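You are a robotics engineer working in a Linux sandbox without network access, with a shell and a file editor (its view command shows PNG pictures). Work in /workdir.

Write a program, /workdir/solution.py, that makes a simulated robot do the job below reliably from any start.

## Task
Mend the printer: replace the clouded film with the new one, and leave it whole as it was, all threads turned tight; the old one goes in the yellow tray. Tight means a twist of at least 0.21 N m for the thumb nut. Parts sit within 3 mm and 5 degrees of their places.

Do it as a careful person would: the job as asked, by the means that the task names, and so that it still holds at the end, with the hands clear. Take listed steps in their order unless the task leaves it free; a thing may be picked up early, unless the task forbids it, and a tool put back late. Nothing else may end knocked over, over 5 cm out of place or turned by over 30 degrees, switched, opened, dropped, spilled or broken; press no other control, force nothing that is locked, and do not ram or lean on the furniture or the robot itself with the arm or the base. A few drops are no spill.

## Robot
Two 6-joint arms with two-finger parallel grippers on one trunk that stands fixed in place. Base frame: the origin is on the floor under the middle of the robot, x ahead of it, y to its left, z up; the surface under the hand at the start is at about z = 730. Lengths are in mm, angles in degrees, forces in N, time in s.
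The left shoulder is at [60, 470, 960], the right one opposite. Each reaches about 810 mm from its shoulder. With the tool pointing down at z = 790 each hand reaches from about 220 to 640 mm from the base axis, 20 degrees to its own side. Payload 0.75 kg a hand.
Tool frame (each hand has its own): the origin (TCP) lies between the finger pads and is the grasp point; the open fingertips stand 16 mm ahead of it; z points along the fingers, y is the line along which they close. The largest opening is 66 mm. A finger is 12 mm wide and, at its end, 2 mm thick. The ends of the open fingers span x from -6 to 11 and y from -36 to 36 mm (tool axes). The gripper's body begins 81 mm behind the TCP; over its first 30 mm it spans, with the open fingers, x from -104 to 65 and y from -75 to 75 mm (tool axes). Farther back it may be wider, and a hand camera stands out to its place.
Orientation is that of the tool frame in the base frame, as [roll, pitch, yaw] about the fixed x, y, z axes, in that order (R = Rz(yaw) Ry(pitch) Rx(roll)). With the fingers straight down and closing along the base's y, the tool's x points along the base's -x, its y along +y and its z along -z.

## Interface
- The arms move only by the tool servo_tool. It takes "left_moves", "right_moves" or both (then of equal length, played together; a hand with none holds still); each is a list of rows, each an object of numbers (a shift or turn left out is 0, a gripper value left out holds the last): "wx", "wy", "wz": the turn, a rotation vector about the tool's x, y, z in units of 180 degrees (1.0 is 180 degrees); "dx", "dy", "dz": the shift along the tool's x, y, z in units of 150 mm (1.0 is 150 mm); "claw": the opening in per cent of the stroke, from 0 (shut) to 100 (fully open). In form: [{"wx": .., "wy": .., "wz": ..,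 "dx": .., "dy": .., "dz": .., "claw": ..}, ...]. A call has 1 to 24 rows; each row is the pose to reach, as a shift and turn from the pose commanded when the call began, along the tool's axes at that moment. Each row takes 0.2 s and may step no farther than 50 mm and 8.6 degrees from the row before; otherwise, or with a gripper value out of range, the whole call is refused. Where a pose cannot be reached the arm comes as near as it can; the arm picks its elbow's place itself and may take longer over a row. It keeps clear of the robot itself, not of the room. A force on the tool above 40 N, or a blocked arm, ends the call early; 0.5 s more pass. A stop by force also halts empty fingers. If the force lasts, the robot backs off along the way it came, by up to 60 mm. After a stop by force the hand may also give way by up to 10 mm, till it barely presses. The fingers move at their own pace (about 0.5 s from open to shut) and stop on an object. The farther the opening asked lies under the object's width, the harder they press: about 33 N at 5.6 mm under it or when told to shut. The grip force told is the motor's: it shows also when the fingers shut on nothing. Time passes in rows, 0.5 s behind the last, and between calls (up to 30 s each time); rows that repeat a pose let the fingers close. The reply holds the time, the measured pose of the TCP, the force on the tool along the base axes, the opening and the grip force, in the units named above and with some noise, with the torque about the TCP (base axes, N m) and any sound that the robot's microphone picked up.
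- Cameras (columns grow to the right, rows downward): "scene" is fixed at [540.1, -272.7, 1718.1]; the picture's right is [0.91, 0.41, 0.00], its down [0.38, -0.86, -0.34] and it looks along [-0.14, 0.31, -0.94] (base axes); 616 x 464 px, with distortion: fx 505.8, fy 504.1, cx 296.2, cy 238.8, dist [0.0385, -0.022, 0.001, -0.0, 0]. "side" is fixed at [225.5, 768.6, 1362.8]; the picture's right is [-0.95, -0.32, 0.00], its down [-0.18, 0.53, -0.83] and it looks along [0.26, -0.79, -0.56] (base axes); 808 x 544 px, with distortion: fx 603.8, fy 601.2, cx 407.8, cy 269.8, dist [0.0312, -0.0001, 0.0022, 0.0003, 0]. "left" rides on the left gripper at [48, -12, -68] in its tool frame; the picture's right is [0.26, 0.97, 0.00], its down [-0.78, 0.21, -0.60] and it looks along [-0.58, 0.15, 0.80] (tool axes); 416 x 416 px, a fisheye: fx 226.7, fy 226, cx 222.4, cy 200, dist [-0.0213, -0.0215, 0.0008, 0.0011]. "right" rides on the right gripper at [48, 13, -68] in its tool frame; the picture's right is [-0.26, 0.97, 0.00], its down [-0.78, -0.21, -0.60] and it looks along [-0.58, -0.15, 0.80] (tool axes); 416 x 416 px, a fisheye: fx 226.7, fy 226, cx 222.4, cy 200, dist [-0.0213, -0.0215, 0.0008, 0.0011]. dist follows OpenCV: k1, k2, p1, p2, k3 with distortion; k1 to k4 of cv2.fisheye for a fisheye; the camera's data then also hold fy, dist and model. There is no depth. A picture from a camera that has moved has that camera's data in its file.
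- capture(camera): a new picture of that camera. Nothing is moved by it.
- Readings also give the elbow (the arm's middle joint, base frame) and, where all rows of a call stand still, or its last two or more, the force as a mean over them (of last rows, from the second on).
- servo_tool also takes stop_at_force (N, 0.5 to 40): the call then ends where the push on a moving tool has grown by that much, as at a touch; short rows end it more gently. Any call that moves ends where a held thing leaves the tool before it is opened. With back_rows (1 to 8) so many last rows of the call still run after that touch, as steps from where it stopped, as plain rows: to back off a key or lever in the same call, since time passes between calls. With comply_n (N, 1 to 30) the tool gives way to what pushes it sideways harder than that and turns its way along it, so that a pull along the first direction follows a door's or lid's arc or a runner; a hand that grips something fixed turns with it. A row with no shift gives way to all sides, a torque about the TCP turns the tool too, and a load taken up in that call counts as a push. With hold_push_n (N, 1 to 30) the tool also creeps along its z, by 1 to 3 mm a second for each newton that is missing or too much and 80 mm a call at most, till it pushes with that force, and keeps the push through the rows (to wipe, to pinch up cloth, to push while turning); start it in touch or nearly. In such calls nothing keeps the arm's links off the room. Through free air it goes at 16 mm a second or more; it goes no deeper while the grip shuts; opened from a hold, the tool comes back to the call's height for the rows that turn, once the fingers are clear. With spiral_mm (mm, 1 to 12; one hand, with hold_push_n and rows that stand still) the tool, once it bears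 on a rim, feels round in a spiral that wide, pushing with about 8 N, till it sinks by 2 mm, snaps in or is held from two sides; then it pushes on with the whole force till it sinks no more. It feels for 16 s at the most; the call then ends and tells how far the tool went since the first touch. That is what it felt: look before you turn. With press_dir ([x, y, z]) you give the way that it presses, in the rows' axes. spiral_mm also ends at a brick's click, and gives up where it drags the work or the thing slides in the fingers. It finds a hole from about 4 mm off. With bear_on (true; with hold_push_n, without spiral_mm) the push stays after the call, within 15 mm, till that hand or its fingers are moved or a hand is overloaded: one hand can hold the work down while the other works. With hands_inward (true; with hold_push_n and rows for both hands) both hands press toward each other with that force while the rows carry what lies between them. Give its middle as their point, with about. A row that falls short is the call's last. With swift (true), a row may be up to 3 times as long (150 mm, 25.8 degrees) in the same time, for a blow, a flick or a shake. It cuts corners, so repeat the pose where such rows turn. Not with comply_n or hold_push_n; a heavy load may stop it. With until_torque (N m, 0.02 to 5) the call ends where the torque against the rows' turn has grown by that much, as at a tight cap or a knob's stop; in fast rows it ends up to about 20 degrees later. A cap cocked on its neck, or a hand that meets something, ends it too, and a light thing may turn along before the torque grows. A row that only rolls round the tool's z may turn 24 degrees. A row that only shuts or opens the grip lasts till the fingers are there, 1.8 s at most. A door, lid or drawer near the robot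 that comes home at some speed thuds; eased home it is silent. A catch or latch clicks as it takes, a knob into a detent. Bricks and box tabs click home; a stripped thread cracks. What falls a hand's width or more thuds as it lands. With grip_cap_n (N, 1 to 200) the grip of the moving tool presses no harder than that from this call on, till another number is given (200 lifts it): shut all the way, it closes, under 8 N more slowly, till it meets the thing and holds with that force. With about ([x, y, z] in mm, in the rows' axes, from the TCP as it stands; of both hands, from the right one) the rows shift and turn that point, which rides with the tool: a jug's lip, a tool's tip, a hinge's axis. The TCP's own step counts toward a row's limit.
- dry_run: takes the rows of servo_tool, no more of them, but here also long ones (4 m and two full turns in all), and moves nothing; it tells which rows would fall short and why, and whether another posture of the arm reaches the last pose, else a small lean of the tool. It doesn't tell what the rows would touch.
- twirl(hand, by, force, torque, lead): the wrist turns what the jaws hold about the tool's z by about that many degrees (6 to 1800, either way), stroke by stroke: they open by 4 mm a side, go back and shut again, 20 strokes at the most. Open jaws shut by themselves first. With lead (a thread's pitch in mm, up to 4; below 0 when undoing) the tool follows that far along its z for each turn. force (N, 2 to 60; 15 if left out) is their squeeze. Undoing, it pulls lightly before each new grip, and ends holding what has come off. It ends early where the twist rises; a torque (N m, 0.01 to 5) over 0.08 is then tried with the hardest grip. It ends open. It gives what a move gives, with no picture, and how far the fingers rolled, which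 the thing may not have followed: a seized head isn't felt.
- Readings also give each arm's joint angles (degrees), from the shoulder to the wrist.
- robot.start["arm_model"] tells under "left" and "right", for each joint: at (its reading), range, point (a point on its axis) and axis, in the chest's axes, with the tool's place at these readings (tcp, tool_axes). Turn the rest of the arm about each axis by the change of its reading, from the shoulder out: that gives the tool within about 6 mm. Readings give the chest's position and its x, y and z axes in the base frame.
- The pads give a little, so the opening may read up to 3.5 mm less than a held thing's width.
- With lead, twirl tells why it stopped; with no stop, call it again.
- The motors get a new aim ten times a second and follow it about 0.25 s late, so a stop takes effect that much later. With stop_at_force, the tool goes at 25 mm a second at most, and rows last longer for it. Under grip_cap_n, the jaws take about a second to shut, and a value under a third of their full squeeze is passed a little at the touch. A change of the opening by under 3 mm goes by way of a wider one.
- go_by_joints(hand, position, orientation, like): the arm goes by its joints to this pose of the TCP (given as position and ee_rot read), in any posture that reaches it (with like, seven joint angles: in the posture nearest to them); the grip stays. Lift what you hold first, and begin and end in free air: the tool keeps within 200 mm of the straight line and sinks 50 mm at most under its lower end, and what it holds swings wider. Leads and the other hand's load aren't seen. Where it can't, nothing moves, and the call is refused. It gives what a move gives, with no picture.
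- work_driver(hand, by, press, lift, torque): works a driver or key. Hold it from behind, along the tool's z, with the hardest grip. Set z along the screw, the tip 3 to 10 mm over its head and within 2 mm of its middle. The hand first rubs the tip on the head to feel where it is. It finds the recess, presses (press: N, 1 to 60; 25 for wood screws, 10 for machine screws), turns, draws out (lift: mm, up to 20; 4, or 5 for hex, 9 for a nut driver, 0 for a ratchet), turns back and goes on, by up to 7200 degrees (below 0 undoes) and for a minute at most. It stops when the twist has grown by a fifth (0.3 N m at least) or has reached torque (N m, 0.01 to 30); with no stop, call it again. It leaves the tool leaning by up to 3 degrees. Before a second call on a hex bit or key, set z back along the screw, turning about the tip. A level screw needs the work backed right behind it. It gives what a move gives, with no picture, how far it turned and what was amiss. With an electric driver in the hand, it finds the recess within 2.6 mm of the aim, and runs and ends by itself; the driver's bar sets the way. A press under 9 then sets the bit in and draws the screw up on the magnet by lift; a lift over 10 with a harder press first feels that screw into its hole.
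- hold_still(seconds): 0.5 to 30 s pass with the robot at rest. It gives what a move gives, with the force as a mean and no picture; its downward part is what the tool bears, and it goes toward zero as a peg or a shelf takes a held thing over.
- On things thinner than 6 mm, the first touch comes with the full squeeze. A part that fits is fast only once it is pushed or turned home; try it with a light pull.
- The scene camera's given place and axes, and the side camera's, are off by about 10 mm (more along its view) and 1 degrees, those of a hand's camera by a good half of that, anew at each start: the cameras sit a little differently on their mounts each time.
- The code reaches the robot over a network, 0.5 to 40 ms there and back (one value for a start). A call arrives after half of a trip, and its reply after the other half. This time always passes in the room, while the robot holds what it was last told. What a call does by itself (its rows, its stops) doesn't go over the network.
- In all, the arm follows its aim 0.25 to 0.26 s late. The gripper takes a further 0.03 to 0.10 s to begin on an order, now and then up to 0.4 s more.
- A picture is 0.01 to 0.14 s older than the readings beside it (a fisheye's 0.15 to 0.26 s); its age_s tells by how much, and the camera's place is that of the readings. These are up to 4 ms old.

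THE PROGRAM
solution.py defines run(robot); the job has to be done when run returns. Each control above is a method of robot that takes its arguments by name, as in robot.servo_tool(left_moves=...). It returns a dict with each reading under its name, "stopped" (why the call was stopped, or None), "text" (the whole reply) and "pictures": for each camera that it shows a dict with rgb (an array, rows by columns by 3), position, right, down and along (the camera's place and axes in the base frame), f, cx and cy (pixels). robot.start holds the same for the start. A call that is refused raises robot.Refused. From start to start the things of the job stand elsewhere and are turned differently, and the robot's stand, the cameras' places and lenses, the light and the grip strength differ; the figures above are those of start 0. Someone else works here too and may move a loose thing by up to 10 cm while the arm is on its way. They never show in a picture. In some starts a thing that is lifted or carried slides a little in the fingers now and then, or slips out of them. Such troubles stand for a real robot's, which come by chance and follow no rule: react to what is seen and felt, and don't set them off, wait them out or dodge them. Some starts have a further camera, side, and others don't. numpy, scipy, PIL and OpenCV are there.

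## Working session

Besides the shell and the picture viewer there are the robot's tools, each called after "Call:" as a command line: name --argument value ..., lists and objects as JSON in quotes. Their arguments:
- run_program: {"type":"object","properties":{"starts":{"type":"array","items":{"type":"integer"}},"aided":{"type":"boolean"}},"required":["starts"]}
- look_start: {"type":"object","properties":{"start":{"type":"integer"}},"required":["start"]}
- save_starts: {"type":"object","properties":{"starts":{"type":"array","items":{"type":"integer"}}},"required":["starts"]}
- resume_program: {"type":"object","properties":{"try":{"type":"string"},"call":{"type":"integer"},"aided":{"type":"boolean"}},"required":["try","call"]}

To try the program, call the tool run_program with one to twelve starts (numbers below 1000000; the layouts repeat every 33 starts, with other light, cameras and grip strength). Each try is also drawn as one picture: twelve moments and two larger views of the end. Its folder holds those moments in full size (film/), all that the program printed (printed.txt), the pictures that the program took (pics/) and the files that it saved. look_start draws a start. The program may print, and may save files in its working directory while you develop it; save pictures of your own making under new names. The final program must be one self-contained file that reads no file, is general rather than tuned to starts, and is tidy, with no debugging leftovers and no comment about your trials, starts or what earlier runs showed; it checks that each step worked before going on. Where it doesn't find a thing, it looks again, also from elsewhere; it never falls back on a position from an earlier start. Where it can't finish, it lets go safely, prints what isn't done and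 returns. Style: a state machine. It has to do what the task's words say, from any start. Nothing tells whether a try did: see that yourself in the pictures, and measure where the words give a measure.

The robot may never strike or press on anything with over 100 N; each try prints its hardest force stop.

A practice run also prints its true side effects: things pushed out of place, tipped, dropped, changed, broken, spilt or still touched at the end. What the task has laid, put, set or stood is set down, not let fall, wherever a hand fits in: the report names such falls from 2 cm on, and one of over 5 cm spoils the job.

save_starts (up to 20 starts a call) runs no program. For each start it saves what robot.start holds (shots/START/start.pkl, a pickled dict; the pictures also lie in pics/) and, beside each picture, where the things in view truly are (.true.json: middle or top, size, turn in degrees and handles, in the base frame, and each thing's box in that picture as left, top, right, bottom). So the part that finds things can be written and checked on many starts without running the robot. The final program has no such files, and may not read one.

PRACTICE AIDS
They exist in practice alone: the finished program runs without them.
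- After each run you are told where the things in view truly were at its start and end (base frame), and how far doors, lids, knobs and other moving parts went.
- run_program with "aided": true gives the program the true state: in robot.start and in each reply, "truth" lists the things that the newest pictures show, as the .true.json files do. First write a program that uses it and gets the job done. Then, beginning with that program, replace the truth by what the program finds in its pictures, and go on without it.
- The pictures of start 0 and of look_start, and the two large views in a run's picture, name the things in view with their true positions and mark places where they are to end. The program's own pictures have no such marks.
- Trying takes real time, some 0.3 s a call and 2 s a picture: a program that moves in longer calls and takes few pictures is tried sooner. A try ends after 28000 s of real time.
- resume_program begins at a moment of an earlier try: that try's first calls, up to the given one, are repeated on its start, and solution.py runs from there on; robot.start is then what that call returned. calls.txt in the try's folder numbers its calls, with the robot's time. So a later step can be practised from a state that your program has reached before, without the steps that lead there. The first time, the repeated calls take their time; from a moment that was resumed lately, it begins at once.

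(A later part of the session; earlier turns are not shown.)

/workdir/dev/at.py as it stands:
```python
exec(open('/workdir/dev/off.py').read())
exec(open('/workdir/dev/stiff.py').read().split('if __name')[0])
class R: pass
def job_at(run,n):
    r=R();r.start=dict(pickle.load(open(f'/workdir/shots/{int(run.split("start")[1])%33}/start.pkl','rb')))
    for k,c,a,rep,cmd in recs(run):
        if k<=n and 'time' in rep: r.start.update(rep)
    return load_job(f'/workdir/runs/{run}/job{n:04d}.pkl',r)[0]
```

Call:
run_program --starts '[213,214,215,216,217,218,219,220]' --aided true

```text
start 213: the program ran to its end; ended at 811 s after 515 calls; force stops 0; side effects: none; picture: runs/039_start213/film.png
truly, at the start (base frame, mm): new film middle [309.0, -315.0, 740.0], turned 130.0 degrees; vat frame middle [383.0, -25.0, 809.0], turned -90.0 degrees; thumb nut middle [383.0, 61.0, 832.0], turned -90.0 degrees; thumb nut middle [383.0, -111.0, 832.0], turned -90.0 degrees; clouded film middle [373.0, -25.0, 800.0], turned -90.0 degrees; yellow tray top [355.0, 225.0, 734.0], turned -90.0 degrees; small printer middle [405.0, -25.0, 837.0], turned -90.0 degrees; yellow tray middle [355.0, 225.0, 742.0], turned -90.0 degrees; vat film leaflet middle [658.0, 213.0, 863.0], turned -100.0 degrees; sealed resin bottle middle [740.0, -250.0, 822.0], turned -98.0 degrees
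truly, at the end (base frame, mm): new film middle [373.0, -24.0, 800.0], turned -90.0 degrees; vat frame middle [384.0, -25.0, 809.0], turned -90.0 degrees; thumb nut middle [383.0, 61.0, 832.0], turned 13.0 degrees; thumb nut middle [383.0, -111.0, 832.0], turned 132.0 degrees; clouded film middle [360.0, 220.0, 744.0], turned -180.0 degrees; yellow tray top [355.0, 225.0, 734.0], turned -90.0 degrees; magnet tin middle [405.0, 510.0, 738.0], turned -98.0 degrees; deckhouse middle [410.0, -598.0, 747.0], turned -95.0 degrees; printed van middle [285.0, 515.0, 739.0], turned 10.0 degrees; towing bollard middle [495.0, -555.0, 743.0], turned -98.0 degrees; brown parts box right back ear middle [417.0, 616.0, 731.0], turned to 0.0 degrees (shut 90.0, open 0.0); brown parts box right side middle [333.0, 616.0, 731.0], turned to 0.0 degrees (shut 90.0, open 0.0); towing winch middle [500.0, -635.0, 744.0], turned -80.0 degrees; brown parts box right lid wing middle [499.0, 627.0, 731.0], turned to 0.0 degrees (shut 90.0, open 0.0); brown parts box right front ear middle [247.0, 616.0, 731.0], turned to -0.0 degrees (shut 90.0, open 0.0); brown parts box back wall middle [418.0, 720.0, 731.0], turned to -0.0 degrees (shut 90.0, open 0.0)
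truly, parts that move: brown parts box right back ear turns from 90 (shut) to 0 (open) degrees: 0 at the start, 0 to 0 on the way, 0 at the end; brown parts box right side turns from 90 (shut) to 0 (open) degrees: 0 at the start, 0 to 0 on the way, 0 at the end; brown parts box right lid wing turns from 90 (shut) to 0 (open) degrees: 0 at the start, 0 to 0 on the way, 0 at the end; brown parts box right front ear turns from 90 (shut) to 0 (open) degrees: -0 at the start, -0 to -0 on the way, -0 at the end; brown parts box back wall turns from 90 (shut) to 0 (open) degrees: -0 at the start, -0 to -0 on the way, -0 at the end; brown parts box lid turns from 90 (shut) to 0 (open) degrees: -0 at the start, -0 to -0 on the way, -0 at the end; brown parts box front wall turns from 90 (shut) to 0 (open) degrees: -0 at the start, -0 to -0 on the way, -0 at the end
pick: test drop
pick: test drop
mount: test drop
pick: test drop
The new film is in, both thumb nuts are tight, and the clouded film lies in the tray.

start 214: the program ran to its end; ended at 1096 s after 726 calls; force stops 0; side effects: none; picture: runs/039_start214/film.png
truly, at the start (base frame, mm): new film middle [388.0, -398.0, 740.0], turned 74.0 degrees; vat frame middle [433.0, -75.0, 809.0], turned -90.0 degrees; thumb nut middle [433.0, 11.0, 832.0], turned -90.0 degrees; thumb nut middle [433.0, -161.0, 832.0], turned -90.0 degrees; clouded film middle [423.0, -75.0, 800.0], turned -90.0 degrees; yellow tray top [405.0, 175.0, 734.0], turned -90.0 degrees; small printer middle [455.0, -75.0, 837.0], turned -90.0 degrees; yellow tray middle [405.0, 175.0, 742.0], turned -90.0 degrees; vat film leaflet middle [693.0, 226.0, 863.0], turned -96.0 degrees
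truly, at the end (base frame, mm): new film middle [419.0, -70.0, 800.0], turned -89.0 degrees; vat frame middle [429.0, -72.0, 809.0], turned -89.0 degrees; thumb nut middle [427.0, 15.0, 832.0], turned 2.0 degrees; thumb nut middle [431.0, -157.0, 832.0], turned -170.0 degrees; clouded film middle [405.0, 178.0, 744.0], turned 0.0 degrees; yellow tray top [405.0, 175.0, 734.0], turned -90.0 degrees; printed van middle [335.0, 465.0, 739.0], turned 10.0 degrees; magnet tin middle [455.0, 460.0, 738.0], turned -98.0 degrees; brown parts box right side middle [383.0, 566.0, 731.0], turned to 0.0 degrees (shut 90.0, open 0.0); brown parts box right back ear middle [467.0, 566.0, 731.0], turned to 0.0 degrees (shut 90.0, open 0.0); brown parts box right front ear middle [297.0, 566.0, 731.0], turned to -0.0 degrees (shut 90.0, open 0.0); deckhouse middle [460.0, -648.0, 747.0], turned -95.0 degrees; brown parts box middle [383.0, 670.0, 731.0], turned -90.0 degrees; brown parts box right lid wing middle [549.0, 577.0, 731.0], turned to 0.0 degrees (shut 90.0, open 0.0); ballast block middle [380.0, -675.0, 739.0], turned -82.0 degrees; towing bollard middle [545.0, -605.0, 743.0], turned -98.0 degrees
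truly, parts that move: brown parts box right side turns from 90 (shut) to 0 (open) degrees: 0 at the start, 0 to 0 on the way, 0 at the end; brown parts box right back ear turns from 90 (shut) to 0 (open) degrees: 0 at the start, 0 to 0 on the way, 0 at the end; brown parts box right front ear turns from 90 (shut) to 0 (open) degrees: -0 at the start, -0 to -0 on the way, -0 at the end; brown parts box right lid wing turns from 90 (shut) to 0 (open) degrees: 0 at the start, 0 to 0 on the way, 0 at the end; brown parts box back wall turns from 90 (shut) to 0 (open) degrees: -0 at the start, -0 to -0 on the way, -0 at the end; brown parts box front wall turns from 90 (shut) to 0 (open) degrees: -0 at the start, -0 to -0 on the way, -0 at the end
pick: stopped in row 1 (right hand): the held thing left the tool; the commanded pose is now the measured one
pick: test drop
pick: test drop
mount: stopped in row 1 (right hand): the held thing left the tool; the commanded pose is now the measured one
The new film is in, both thumb nuts are tight, and the clouded film lies in the tray.

start 215: the program ran to its end; ended at 828 s after 525 calls; force stops 0; side effects: none; picture: runs/039_start215/film.png
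truly, at the start (base frame, mm): new film middle [357.0, -146.0, 740.0], turned -4.0 degrees; vat frame middle [383.0, 25.0, 809.0], turned -90.0 degrees; thumb nut middle [383.0, 111.0, 832.0], turned -90.0 degrees; thumb nut middle [383.0, -61.0, 832.0], turned -90.0 degrees; clouded film middle [373.0, 25.0, 800.0], turned -90.0 degrees; yellow tray top [355.0, 275.0, 734.0], turned -90.0 degrees; small printer middle [405.0, 25.0, 837.0], turned -90.0 degrees; yellow tray middle [355.0, 275.0, 742.0], turned -90.0 degrees; vat film leaflet middle [664.0, 214.0, 863.0], turned -97.0 degrees
truly, at the end (base frame, mm): new film middle [374.0, 25.0, 800.0], turned -90.0 degrees; vat frame middle [384.0, 26.0, 809.0], turned -90.0 degrees; thumb nut middle [383.0, 111.0, 832.0], turned 39.0 degrees; thumb nut middle [383.0, -61.0, 832.0], turned 19.0 degrees; clouded film middle [356.0, 278.0, 744.0], turned 0.0 degrees; yellow tray top [355.0, 275.0, 734.0], turned -90.0 degrees; magnet tin middle [405.0, 560.0, 738.0], turned -98.0 degrees; towing bollard middle [495.0, -505.0, 743.0], turned -98.0 degrees; towing winch middle [500.0, -585.0, 744.0], turned -80.0 degrees; printed van middle [285.0, 565.0, 739.0], turned 10.0 degrees; brown parts box right back ear middle [417.0, 666.0, 731.0], turned to 0.0 degrees (shut 90.0, open 0.0); brown parts box right side middle [333.0, 666.0, 731.0], turned to 0.0 degrees (shut 90.0, open 0.0); brown parts box right lid wing middle [499.0, 677.0, 731.0], turned to 0.0 degrees (shut 90.0, open 0.0); brown parts box right front ear middle [246.0, 666.0, 731.0], turned to -0.0 degrees (shut 90.0, open 0.0); yellow tray middle [355.0, 275.0, 742.0], turned -90.0 degrees; brown parts box back wall middle [417.0, 770.0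, 731.0], turned to -0.0 degrees (shut 90.0, open 0.0)
truly, parts that move: brown parts box right back ear turns from 90 (shut) to 0 (open) degrees: 0 at the start, 0 to 0 on the way, 0 at the end; brown parts box right side turns from 90 (shut) to 0 (open) degrees: 0 at the start, 0 to 0 on the way, 0 at the end; brown parts box right lid wing turns from 90 (shut) to 0 (open) degrees: 0 at the start, 0 to 0 on the way, 0 at the end; brown parts box right front ear turns from 90 (shut) to 0 (open) degrees: -0 at the start, -0 to -0 on the way, -0 at the end; brown parts box back wall turns from 90 (shut) to 0 (open) degrees: -0 at the start, -0 to -0 on the way, -0 at the end
pick: test drop
pick: test drop
mount: test drop
mount: test drop
The new film is in, both thumb nuts are tight, and the clouded film lies in the tray.

start 216: the program ran to its end; ended at 420 s after 266 calls; force stops 0; side effects: vat film old was dropped, not set down; picture: runs/039_start216/film.png
truly, at the start (base frame, mm): new film middle [405.0, -123.0, 740.0], turned 142.0 degrees; vat frame middle [383.0, 75.0, 809.0], turned -90.0 degrees; thumb nut middle [383.0, 161.0, 832.0], turned -90.0 degrees; thumb nut middle [383.0, -11.0, 832.0], turned -90.0 degrees; clouded film middle [373.0, 75.0, 800.0], turned -90.0 degrees; yellow tray top [355.0, 325.0, 734.0], turned -90.0 degrees; small printer middle [405.0, 75.0, 837.0], turned -90.0 degrees; yellow tray middle [355.0, 325.0, 742.0], turned -90.0 degrees
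truly, at the end (base frame, mm): new film middle [405.0, -123.0, 740.0], turned 142.0 degrees; vat frame middle [287.0, -225.0, 743.0], turned 0.0 degrees; thumb nut middle [250.0, 180.0, 741.0], turned -56.0 degrees; thumb nut middle [261.0, -42.0, 740.0], turned 28.0 degrees; clouded film middle [222.0, 123.0, 753.0], turned -97.0 degrees; yellow tray top [355.0, 325.0, 734.0], turned -90.0 degrees; deckhouse middle [410.0, -498.0, 747.0], turned -95.0 degrees; ballast block middle [330.0, -525.0, 739.0], turned -82.0 degrees; magnet tin middle [405.0, 610.0, 738.0], turned -98.0 degrees; towing winch middle [500.0, -535.0, 744.0], turned -80.0 degrees; towing bollard middle [495.0, -455.0, 743.0], turned -98.0 degrees; printed van middle [285.0, 615.0, 739.0], turned 10.0 degrees; yellow tray middle [355.0, 325.0, 742.0], turned -90.0 degrees; brown parts box right side middle [333.0, 716.0, 731.0], turned to 0.0 degrees (shut 90.0, open 0.0); vat film leaflet middle [701.0, 342.0, 863.0], turned -84.0 degrees; brown parts box right lid wing middle [499.0, 727.0, 731.0], turned to 0.0 degrees (shut 90.0, open 0.0)
truly, parts that move: brown parts box right back ear turns from 90 (shut) to 0 (open) degrees: 0 at the start, 0 to 0 on the way, 0 at the end; brown parts box right side turns from 90 (shut) to 0 (open) degrees: 0 at the start, 0 to 0 on the way, 0 at the end; brown parts box right lid wing turns from 90 (shut) to 0 (open) degrees: 0 at the start, 0 to 0 on the way, 0 at the end; brown parts box right front ear turns from 90 (shut) to 0 (open) degrees: -0 at the start, -0 to -0 on the way, -0 at the end
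set_down: test drop
set_down: test drop
pick: there is no way to move the clouded film
pick: there is no way to move the clouded film
pick: there is no way to move the clouded film
pick: there is no way to move the clouded film
pick: there is no way to move the clouded film
pick: there is no way to move the clouded film
pick: there is no way to move the clouded film
pick: there is no way to move the clouded film
The printer is not mended.
Not done: the clouded film is not laid in the tray.
Not done: the new film is not fitted.
Not done: the frame is not fitted.
Not done: the right thumb nut is not screwed on tight.
Not done: the left thumb nut is not screwed on tight.

start 217: the program ran to its end; ended at 947 s after 618 calls; force stops 0; side effects: none; picture: runs/039_start217/film.png
truly, at the start (base frame, mm): new film middle [332.0, -214.0, 740.0], turned 11.0 degrees; vat frame middle [383.0, -25.0, 809.0], turned -90.0 degrees; thumb nut middle [383.0, 61.0, 832.0], turned -90.0 degrees; thumb nut middle [383.0, -111.0, 832.0], turned -90.0 degrees; clouded film middle [373.0, -25.0, 800.0], turned -90.0 degrees; yellow tray top [355.0, 225.0, 734.0], turned -90.0 degrees; small printer middle [405.0, -25.0, 837.0], turned -90.0 degrees; yellow tray middle [355.0, 225.0, 742.0], turned -90.0 degrees; sealed resin bottle middle [740.0, -250.0, 822.0], turned -98.0 degrees; vat film leaflet middle [680.0, 273.0, 863.0], turned -90.0 degrees
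truly, at the end (base frame, mm): new film middle [372.0, -25.0, 800.0], turned -90.0 degrees; vat frame middle [383.0, -25.0, 809.0], turned -90.0 degrees; thumb nut middle [382.0, 61.0, 832.0], turned -111.0 degrees; thumb nut middle [383.0, -111.0, 832.0], turned -125.0 degrees; clouded film middle [360.0, 220.0, 744.0], turned -180.0 degrees; yellow tray top [355.0, 225.0, 734.0], turned -90.0 degrees; magnet tin middle [405.0, 510.0, 738.0], turned -98.0 degrees; deckhouse middle [410.0, -598.0, 747.0], turned -95.0 degrees; printed van middle [285.0, 515.0, 739.0], turned 10.0 degrees; towing bollard middle [495.0, -555.0, 743.0], turned -98.0 degrees; brown parts box right back ear middle [417.0, 616.0, 731.0], turned to 0.0 degrees (shut 90.0, open 0.0); brown parts box right side middle [333.0, 616.0, 731.0], turned to 0.0 degrees (shut 90.0, open 0.0); ballast block middle [330.0, -625.0, 739.0], turned -82.0 degrees; towing winch middle [500.0, -635.0, 744.0], turned -80.0 degrees; brown parts box right lid wing middle [499.0, 627.0, 731.0], turned to 0.0 degrees (shut 90.0, open 0.0); brown parts box right front ear middle [246.0, 616.0, 731.0], turned to -0.0 degrees (shut 90.0, open 0.0)
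truly, parts that move: brown parts box right back ear turns from 90 (shut) to 0 (open) degrees: 0 at the start, 0 to 0 on the way, 0 at the end; brown parts box right side turns from 90 (shut) to 0 (open) degrees: 0 at the start, 0 to 0 on the way, 0 at the end; brown parts box right lid wing turns from 90 (shut) to 0 (open) degrees: 0 at the start, 0 to 0 on the way, 0 at the end; brown parts box right front ear turns from 90 (shut) to 0 (open) degrees: -0 at the start, -0 to -0 on the way, -0 at the end; brown parts box back wall turns from 90 (shut) to 0 (open) degrees: -0 at the start, -0 to -0 on the way, -0 at the end; brown parts box lid turns from 90 (shut) to 0 (open) degrees: -0 at the start, -0 to -0 on the way, -0 at the end
set_down: test drop
set_down: test drop
set_down: stopped in row 16 (left hand): the held thing left the tool; the commanded pose is now the measured one
pick: test drop
mount: test drop
The new film is in, both thumb nuts are tight, and the clouded film lies in the tray.

start 218: the program ran to its end; ended at 916 s after 534 calls; force stops 0; side effects: none; picture: runs/039_start218/film.png
truly, at the start (base frame, mm): new film middle [474.0, -210.0, 740.0], turned -9.0 degrees; vat frame middle [433.0, -25.0, 809.0], turned -90.0 degrees; thumb nut middle [433.0, 61.0, 832.0], turned -90.0 degrees; thumb nut middle [433.0, -111.0, 832.0], turned -90.0 degrees; clouded film middle [423.0, -25.0, 800.0], turned -90.0 degrees; yellow tray top [405.0, 225.0, 734.0], turned -90.0 degrees; small printer middle [455.0, -25.0, 837.0], turned -90.0 degrees; yellow tray middle [405.0, 225.0, 742.0], turned -90.0 degrees; vat film leaflet middle [703.0, 113.0, 863.0], turned -100.0 degrees
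truly, at the end (base frame, mm): new film middle [423.0, -24.0, 800.0], turned -90.0 degrees; vat frame middle [433.0, -24.0, 809.0], turned -90.0 degrees; thumb nut middle [433.0, 61.0, 832.0], turned 123.0 degrees; thumb nut middle [433.0, -111.0, 832.0], turned 73.0 degrees; clouded film middle [407.0, 228.0, 744.0], turned 1.0 degrees; yellow tray top [405.0, 225.0, 734.0], turned -90.0 degrees; magnet tin middle [455.0, 510.0, 738.0], turned -98.0 degrees; printed van middle [335.0, 515.0, 739.0], turned 10.0 degrees; deckhouse middle [460.0, -598.0, 747.0], turned -95.0 degrees; brown parts box right side middle [383.0, 616.0, 731.0], turned to 0.0 degrees (shut 90.0, open 0.0); brown parts box right back ear middle [467.0, 616.0, 731.0], turned to 0.0 degrees (shut 90.0, open 0.0); towing bollard middle [545.0, -555.0, 743.0], turned -98.0 degrees; brown parts box right front ear middle [296.0, 616.0, 731.0], turned to -0.0 degrees (shut 90.0, open 0.0); brown parts box right lid wing middle [549.0, 627.0, 731.0], turned to 0.0 degrees (shut 90.0, open 0.0); towing winch middle [550.0, -635.0, 744.0], turned -80.0 degrees; brown parts box middle [383.0, 720.0, 731.0], turned -90.0 degrees
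truly, parts that move: brown parts box right side turns from 90 (shut) to 0 (open) degrees: 0 at the start, 0 to 0 on the way, 0 at the end; brown parts box right back ear turns from 90 (shut) to 0 (open) degrees: 0 at the start, 0 to 0 on the way, 0 at the end; brown parts box right front ear turns from 90 (shut) to 0 (open) degrees: -0 at the start, -0 to -0 on the way, -0 at the end; brown parts box right lid wing turns from 90 (shut) to 0 (open) degrees: 0 at the start, 0 to 0 on the way, 0 at the end; brown parts box back wall turns from 90 (shut) to 0 (open) degrees: -0 at the start, -0 to -0 on the way, -0 at the end; brown parts box front wall turns from 90 (shut) to 0 (open) degrees: -0 at the start, -0 to -0 on the way, -0 at the end
pick: test drop
set_down: test drop
pick: the new film has moved
pick: test drop
mount: test drop
The new film is in, both thumb nuts are tight, and the clouded film lies in the tray.

start 219: the program ran to its end; ended at 919 s after 530 calls; force stops 0; side effects: none; picture: runs/039_start219/film.png
truly, at the start (base frame, mm): new film middle [513.0, -184.0, 740.0], turned -31.0 degrees; vat frame middle [433.0, 25.0, 809.0], turned -90.0 degrees; thumb nut middle [433.0, 111.0, 832.0], turned -90.0 degrees; thumb nut middle [433.0, -61.0, 832.0], turned -90.0 degrees; clouded film middle [423.0, 25.0, 800.0], turned -90.0 degrees; yellow tray top [405.0, 275.0, 734.0], turned -90.0 degrees; small printer middle [455.0, 25.0, 837.0], turned -90.0 degrees; yellow tray middle [405.0, 275.0, 742.0], turned -90.0 degrees; vat film leaflet middle [688.0, 186.0, 863.0], turned -96.0 degrees
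truly, at the end (base frame, mm): new film middle [424.0, 26.0, 800.0], turned -90.0 degrees; vat frame middle [434.0, 26.0, 809.0], turned -90.0 degrees; thumb nut middle [433.0, 111.0, 832.0], turned -135.0 degrees; thumb nut middle [433.0, -61.0, 832.0], turned -101.0 degrees; clouded film middle [409.0, 273.0, 744.0], turned -180.0 degrees; yellow tray top [405.0, 275.0, 734.0], turned -90.0 degrees; deckhouse middle [460.0, -548.0, 747.0], turned -95.0 degrees; printed van middle [335.0, 565.0, 739.0], turned 10.0 degrees; magnet tin middle [455.0, 560.0, 738.0], turned -98.0 degrees; towing bollard middle [545.0, -505.0, 743.0], turned -98.0 degrees; brown parts box right side middle [383.0, 666.0, 731.0], turned to 0.0 degrees (shut 90.0, open 0.0); towing winch middle [550.0, -585.0, 744.0], turned -80.0 degrees; brown parts box right back ear middle [467.0, 666.0, 731.0], turned to 0.0 degrees (shut 90.0, open 0.0); brown parts box right front ear middle [297.0, 666.0, 731.0], turned to -0.0 degrees (shut 90.0, open 0.0); yellow tray middle [405.0, 275.0, 742.0], turned -90.0 degrees; brown parts box right lid wing middle [549.0, 677.0, 731.0], turned to 0.0 degrees (shut 90.0, open 0.0)
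truly, parts that move: brown parts box right side turns from 90 (shut) to 0 (open) degrees: 0 at the start, 0 to 0 on the way, 0 at the end; brown parts box right back ear turns from 90 (shut) to 0 (open) degrees: 0 at the start, 0 to 0 on the way, 0 at the end; brown parts box right front ear turns from 90 (shut) to 0 (open) degrees: -0 at the start, -0 to -0 on the way, -0 at the end; brown parts box right lid wing turns from 90 (shut) to 0 (open) degrees: 0 at the start, 0 to 0 on the way, 0 at the end; brown parts box back wall turns from 90 (shut) to 0 (open) degrees: -0 at the start, -0 to -0 on the way, -0 at the end
set_down: test drop
pick: test drop
mount: test drop
pick: test drop
The new film is in, both thumb nuts are tight, and the clouded film lies in the tray.

start 220: the program ran to its end; ended at 933 s after 553 calls; force stops 0; side effects: none; picture: runs/039_start220/film.png
truly, at the start (base frame, mm): new film middle [434.0, -384.0, 740.0], turned 104.0 degrees; vat frame middle [383.0, -75.0, 809.0], turned -90.0 degrees; thumb nut middle [383.0, 11.0, 832.0], turned -90.0 degrees; thumb nut middle [383.0, -161.0, 832.0], turned -90.0 degrees; clouded film middle [373.0, -75.0, 800.0], turned -90.0 degrees; yellow tray top [355.0, 175.0, 734.0], turned -90.0 degrees; yellow tray middle [355.0, 175.0, 742.0], turned -90.0 degrees; small printer middle [405.0, -75.0, 837.0], turned -90.0 degrees; towing bollard middle [495.0, -605.0, 743.0], turned -98.0 degrees; sealed resin bottle middle [740.0, -300.0, 822.0], turned -98.0 degrees; deckhouse middle [410.0, -648.0, 747.0], turned -95.0 degrees
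truly, at the end (base frame, mm): new film middle [373.0, -76.0, 800.0], turned -90.0 degrees; vat frame middle [383.0, -76.0, 809.0], turned -90.0 degrees; thumb nut middle [383.0, 10.0, 832.0], turned 36.0 degrees; thumb nut middle [383.0, -162.0, 832.0], turned 69.0 degrees; clouded film middle [358.0, 176.0, 744.0], turned 0.0 degrees; yellow tray top [355.0, 175.0, 734.0], turned -90.0 degrees; magnet tin middle [405.0, 460.0, 738.0], turned -98.0 degrees; brown parts box right back ear middle [417.0, 566.0, 731.0], turned to 0.0 degrees (shut 90.0, open 0.0); brown parts box right side middle [333.0, 566.0, 731.0], turned to 0.0 degrees (shut 90.0, open 0.0); printed van middle [285.0, 465.0, 739.0], turned 10.0 degrees; deckhouse middle [410.0, -648.0, 747.0], turned -95.0 degrees; brown parts box right lid wing middle [499.0, 577.0, 731.0], turned to 0.0 degrees (shut 90.0, open 0.0); towing bollard middle [495.0, -605.0, 743.0], turned -98.0 degrees; brown parts box right front ear middle [247.0, 566.0, 731.0], turned to -0.0 degrees (shut 90.0, open 0.0); brown parts box back wall middle [418.0, 670.0, 731.0], turned to -0.0 degrees (shut 90.0, open 0.0); brown parts box middle [333.0, 670.0, 731.0], turned -90.0 degrees
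truly, parts that move: brown parts box right back ear turns from 90 (shut) to 0 (open) degrees: 0 at the start, 0 to 0 on the way, 0 at the end; brown parts box right side turns from 90 (shut) to 0 (open) degrees: 0 at the start, 0 to 0 on the way, 0 at the end; brown parts box right lid wing turns from 90 (shut) to 0 (open) degrees: 0 at the start, 0 to 0 on the way, 0 at the end; brown parts box right front ear turns from 90 (shut) to 0 (open) degrees: -0 at the start, -0 to -0 on the way, -0 at the end; brown parts box back wall turns from 90 (shut) to 0 (open) degrees: -0 at the start, -0 to -0 on the way, -0 at the end; brown parts box lid turns from 90 (shut) to 0 (open) degrees: -0 at the start, -0 to -0 on the way, -0 at the end
pick: test drop
pick: test drop
mount: test drop
mount: test drop
pick: the right thumb nut has moved
The new film is in, both thumb nuts are tight, and the clouded film lies in the tray.
```

View /workdir/runs/039_start216/film.png

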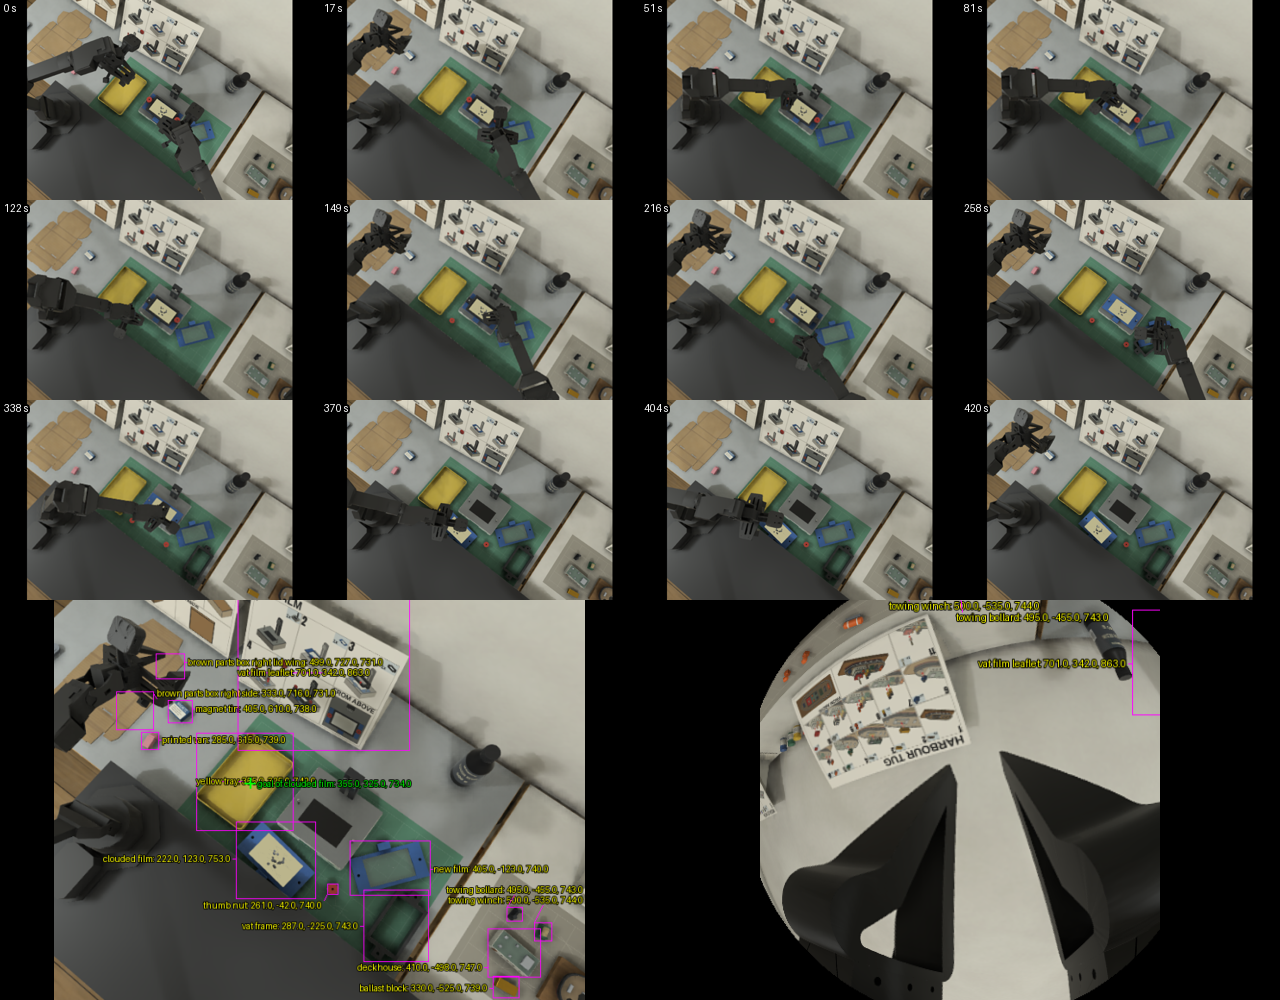

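```bash
cd /workdir; cat dev/why.py; grep -n -B25 -A3 -m1 "TROUBLE there is no way" runs/039_start216/log.txt | cut -c1-200; grep "STATE\|TROUB\|DROP\|plan \|slid?" runs/039_start214/log.txt | cut -c1-150
```

```text
exec(open('/workdir/dev/at.py').read())
j=job_at(sys.argv[1],int(sys.argv[2]));p=j.planner;w=j.world;th=j.thing;T=th.pose
print(th.name,T[:3,3],lean_of(T),yaw_of(T),w.table)
obs=p.obstacles(th)+[(th.shape,T)]
names={id(globals()[n]):n for n in 'NUT FRAME OLD_FILM NEW_FILM TRAY PRINTER PLATFORM'.split()}
print(len(p.holds(th,T)),'holds')
for g in th.grips[:int(sys.argv[3]) if len(sys.argv)>3 else 99]:
    A=T@g.tool;pts=apply(A,hand_points(round(g.width+14)))
    d=min([(s.distance(B,pts),names.get(id(s),'back')) for s,B in obs]+[(pts[:,2].min()-w.table,'table')])
    if d[0]>-8: print(round(yaw_of(g.tool@DOWN)),round(np.degrees(np.arcsin(-g.tool[2,0]))),'%.1f %s'%d,[(round(joint_margin(a.joints_for(A))),round(a.joints_for(A)[2])) for a in p.arms])
245-[214 346s]   look left q 1.00 24 [ 0.82 -0.8   1.1  -0.3  -0.03  0.21]
246-[214 346s]   measure clouded film q 0.93 295 [ 0.18  0.02 -0.   -0.4   0.12  0.11] err [-3.2  1.8 -1.1] 1 tilt 0
247-[214 346s] STATE set_down clouded film cpu 47
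248-[214 346s]   route left 889 2 21 [11. 25.]
249-[215 348s] DROP clouded film off [-26.24  39.04  78.73]
250-[217 350s] TROUBLE test drop
251-[217 350s] STATE recover clouded film cpu 47
252-[221 354s] STATE decide clouded film cpu 47
253-[222 354s]   search scene right thumb nut q 1.00 19 [258.55 -42.74 729.76] 120 tilt 1 err [-2.5 -0.9 -0.2] 2 tilt 0
254-[222 354s]   search scene frame q 0.80 116 [ 286.44 -225.96  728.75] 90 tilt 0 err [-0.6 -1.  -1.2] 0 tilt 0
255-[222 354s]   search scene new film q 0.98 110 [ 397.29 -130.14  728.76] -128 tilt 0 err [-1.6  0.7 -1.2] 0 tilt 0
256-[222 354s] STATE find clouded film cpu 48
257-[222 354s]   route left 789 0 11 [18. 30.]
258-[224 358s]   search scene clouded film q 0.83 151 [227.95 122.3  728.78] -6 tilt 0 err [ -4.    0.4 -14.2] 1 tilt 7
259-[224 358s]   tab 0.38 0.16
260-[224 358s]   route left 789 0 11 [30. 30.]
261-[226 363s]   look left q 0.96 25 [ 0.83 -1.07  1.04 -0.15 -0.08  0.09]
262-[226 363s]   search left clouded film q 0.92 289 [228.51 122.36 743.67] -6 tilt 7 err [-4.1 -0.5  0.1] 1 tilt 7
263-[226 363s]   tab 0.40 0.12
264-[226 363s] STATE decide clouded film cpu 51
265-[227 363s]   search scene right thumb nut q 1.00 19 [258.53 -42.73 729.76] 120 tilt 1 err [-2.5 -0.8 -0.2] 2 tilt 0
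266-[227 363s]   search scene frame q 0.81 118 [ 286.48 -225.9   728.75] 90 tilt 0 err [-0.5 -0.9 -1.2] 0 tilt 0
267-[227 363s]   search scene new film q 0.98 110 [ 397.29 -130.18  728.76] -128 tilt 0 err [-1.6  0.7 -1.2] 0 tilt 0
268-[227 363s]   search scene tray q 0.96 54 [350.79 326.9  728.78] 90 tilt 0 err [-4.2  1.9 -1.2] -90 tilt 0
269-[227 363s] STATE pick clouded film cpu 53
270:[227 363s] TROUBLE there is no way to move the clouded film
271-[227 363s] STATE recover clouded film cpu 53
272-[231 370s] STATE decide clouded film cpu 53
273-[232 370s]   search scene right thumb nut q 1.00 19 [258.56 -42.77 729.76] 120 tilt 1 err [-2.5 -0.9 -0.2] 2 tilt 0
[0 0s] STATE decide cpu 1
[0 0s] STATE calibrate_cameras cpu 1
[12 11s] STATE decide cpu 1
[12 11s] STATE find_printer cpu 1
[13 11s] STATE decide cpu 2
[13 11s] STATE calibrate_arm cpu 2
[20 24s] STATE decide cpu 3
[20 24s] STATE calibrate_arm cpu 3
[27 37s] STATE decide cpu 4
[28 37s] STATE unscrew left thumb nut cpu 6
[131 218s]   plan left thumb nut left yaw -105 lean 20 NoneType [312.    15.   727.87] 90 tilts 0 0 tool 20
[131 218s] STATE set_down left thumb nut cpu 15
[143 232s] STATE decide left thumb nut cpu 16
[144 232s] STATE unscrew right thumb nut cpu 17
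[189 317s]   plan right thumb nut right yaw -106 lean 0 NoneType [ 321.   -195.    728.32] 120 tilts 1 0 tool 0
[189 317s] STATE set_down right thumb nut cpu 22
[200 330s] STATE decide right thumb nut cpu 22
[201 330s] STATE pick frame cpu 24
[201 330s]   plan frame right yaw -90 lean 0 NoneType [ 546.   -315.    728.55] 0 tilts 0 0 tool 0
[213 347s] TROUBLE stopped in row 1 (right hand): the held thing left the tool; the commanded pose is now the measured one
[213 347s] STATE recover frame cpu 25
[218 352s] STATE decide frame cpu 25
[219 352s] STATE find frame cpu 26
[223 361s] STATE decide frame cpu 27
[224 361s] STATE pick frame cpu 29
[224 361s]   plan frame right yaw 90 lean 0 NoneType [ 519.   -300.    728.77] 0 tilts 0 0 tool 0
[232 372s] DROP frame off [-0.79 -1.4   7.43]
[234 374s] TROUBLE test drop
[234 374s] STATE recover frame cpu 30
[241 381s] STATE decide frame cpu 30
[242 381s] STATE find frame cpu 31
[246 389s] STATE decide frame cpu 33
[247 389s] STATE pick frame cpu 34
[247 389s]   plan frame right yaw 90 lean -10 NoneType [ 501.   -270.    728.99] 60 tilts 0 0 tool 10
[265 413s] STATE set_down frame cpu 36
[276 427s] STATE decide frame cpu 37
[277 427s] STATE pick clouded film cpu 38
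[277 427s]   plan clouded film left yaw 90 lean -20 Thing [-15.   0.   4.] 180 tilts 0 0 tool 20
[298 456s] DROP clouded film off [-1.28  0.19 53.63]
[300 458s] TROUBLE test drop
[300 458s] STATE recover clouded film cpu 39
[304 462s] STATE decide clouded film cpu 39
[305 462s] STATE find clouded film cpu 41
[309 473s] STATE decide clouded film cpu 44
[310 473s] STATE pick clouded film cpu 46
[310 473s]   plan clouded film left yaw -90 lean 20 Thing [15.  0.  4.] 0 tilts 0 0 tool 20
[332 504s] STATE set_down clouded film cpu 47
[344 520s] STATE decide clouded film cpu 48
[345 520s] STATE pick new film cpu 50
[345 520s]   plan new film right yaw 90 lean 0 Printer [0. 0. 0.] 0 tilts 0 0 tool 0
[354 538s] STATE mount new film cpu 55
[355 541s] TROUBLE stopped in row 1 (right hand): the held thing left the tool; the commanded pose is now the measured one
[355 541s] STATE recover new film cpu 55
[360 546s] STATE decide new film cpu 55
[361 546s] STATE find new film cpu 58
[365 555s] STATE decide new film cpu 60
[366 555s] STATE pick new film cpu 63
[366 555s]   plan new film right yaw 90 lean -10 Printer [0. 0. 0.] 0 tilts 1 0 tool 11
[374 629s] STATE mount new film cpu 172
[383 644s] STATE lower_on_studs new film cpu 173
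[402 668s] STATE decide new film cpu 177
[403 668s] STATE pick frame cpu 179
[403 668s]   plan frame right yaw 90 lean -10 Printer [0. 0. 6.] 0 tilts 0 0 tool 10
[411 683s] STATE mount frame cpu 181
[419 692s] STATE lower_on_studs frame cpu 182
[436 712s] STATE decide frame cpu 183
[437 712s] STATE pick right thumb nut cpu 185
[437 712s]   plan right thumb nut right yaw -105 lean 0 Printer [  0. -86.  32.] -51 tilts 1 0 tool 1
[445 724s] STATE mount right thumb nut cpu 185
[454 737s] STATE lower_on_studs right thumb nut cpu 186
[458 740s] STATE screw_on right thumb nut cpu 187
[493 806s] STATE decide right thumb nut cpu 190
[494 806s] STATE pick left thumb nut cpu 192
[494 806s]   plan left thumb nut left yaw -105 lean 20 Printer [ 0. 86. 32.] 123 tilts 1 0 tool 21
[505 822s] STATE mount left thumb nut cpu 193
[525 839s] STATE lower_on_studs left thumb nut cpu 194
[528 840s] STATE screw_on left thumb nut cpu 194
[685 1050s] STATE tighten left thumb nut cpu 202
[700 1064s] STATE decide left thumb nut cpu 203
[701 1064s] STATE tighten right thumb nut cpu 205
[721 1087s] STATE decide right thumb nut cpu 206
[722 1087s] STATE inspect right thumb nut cpu 208
```

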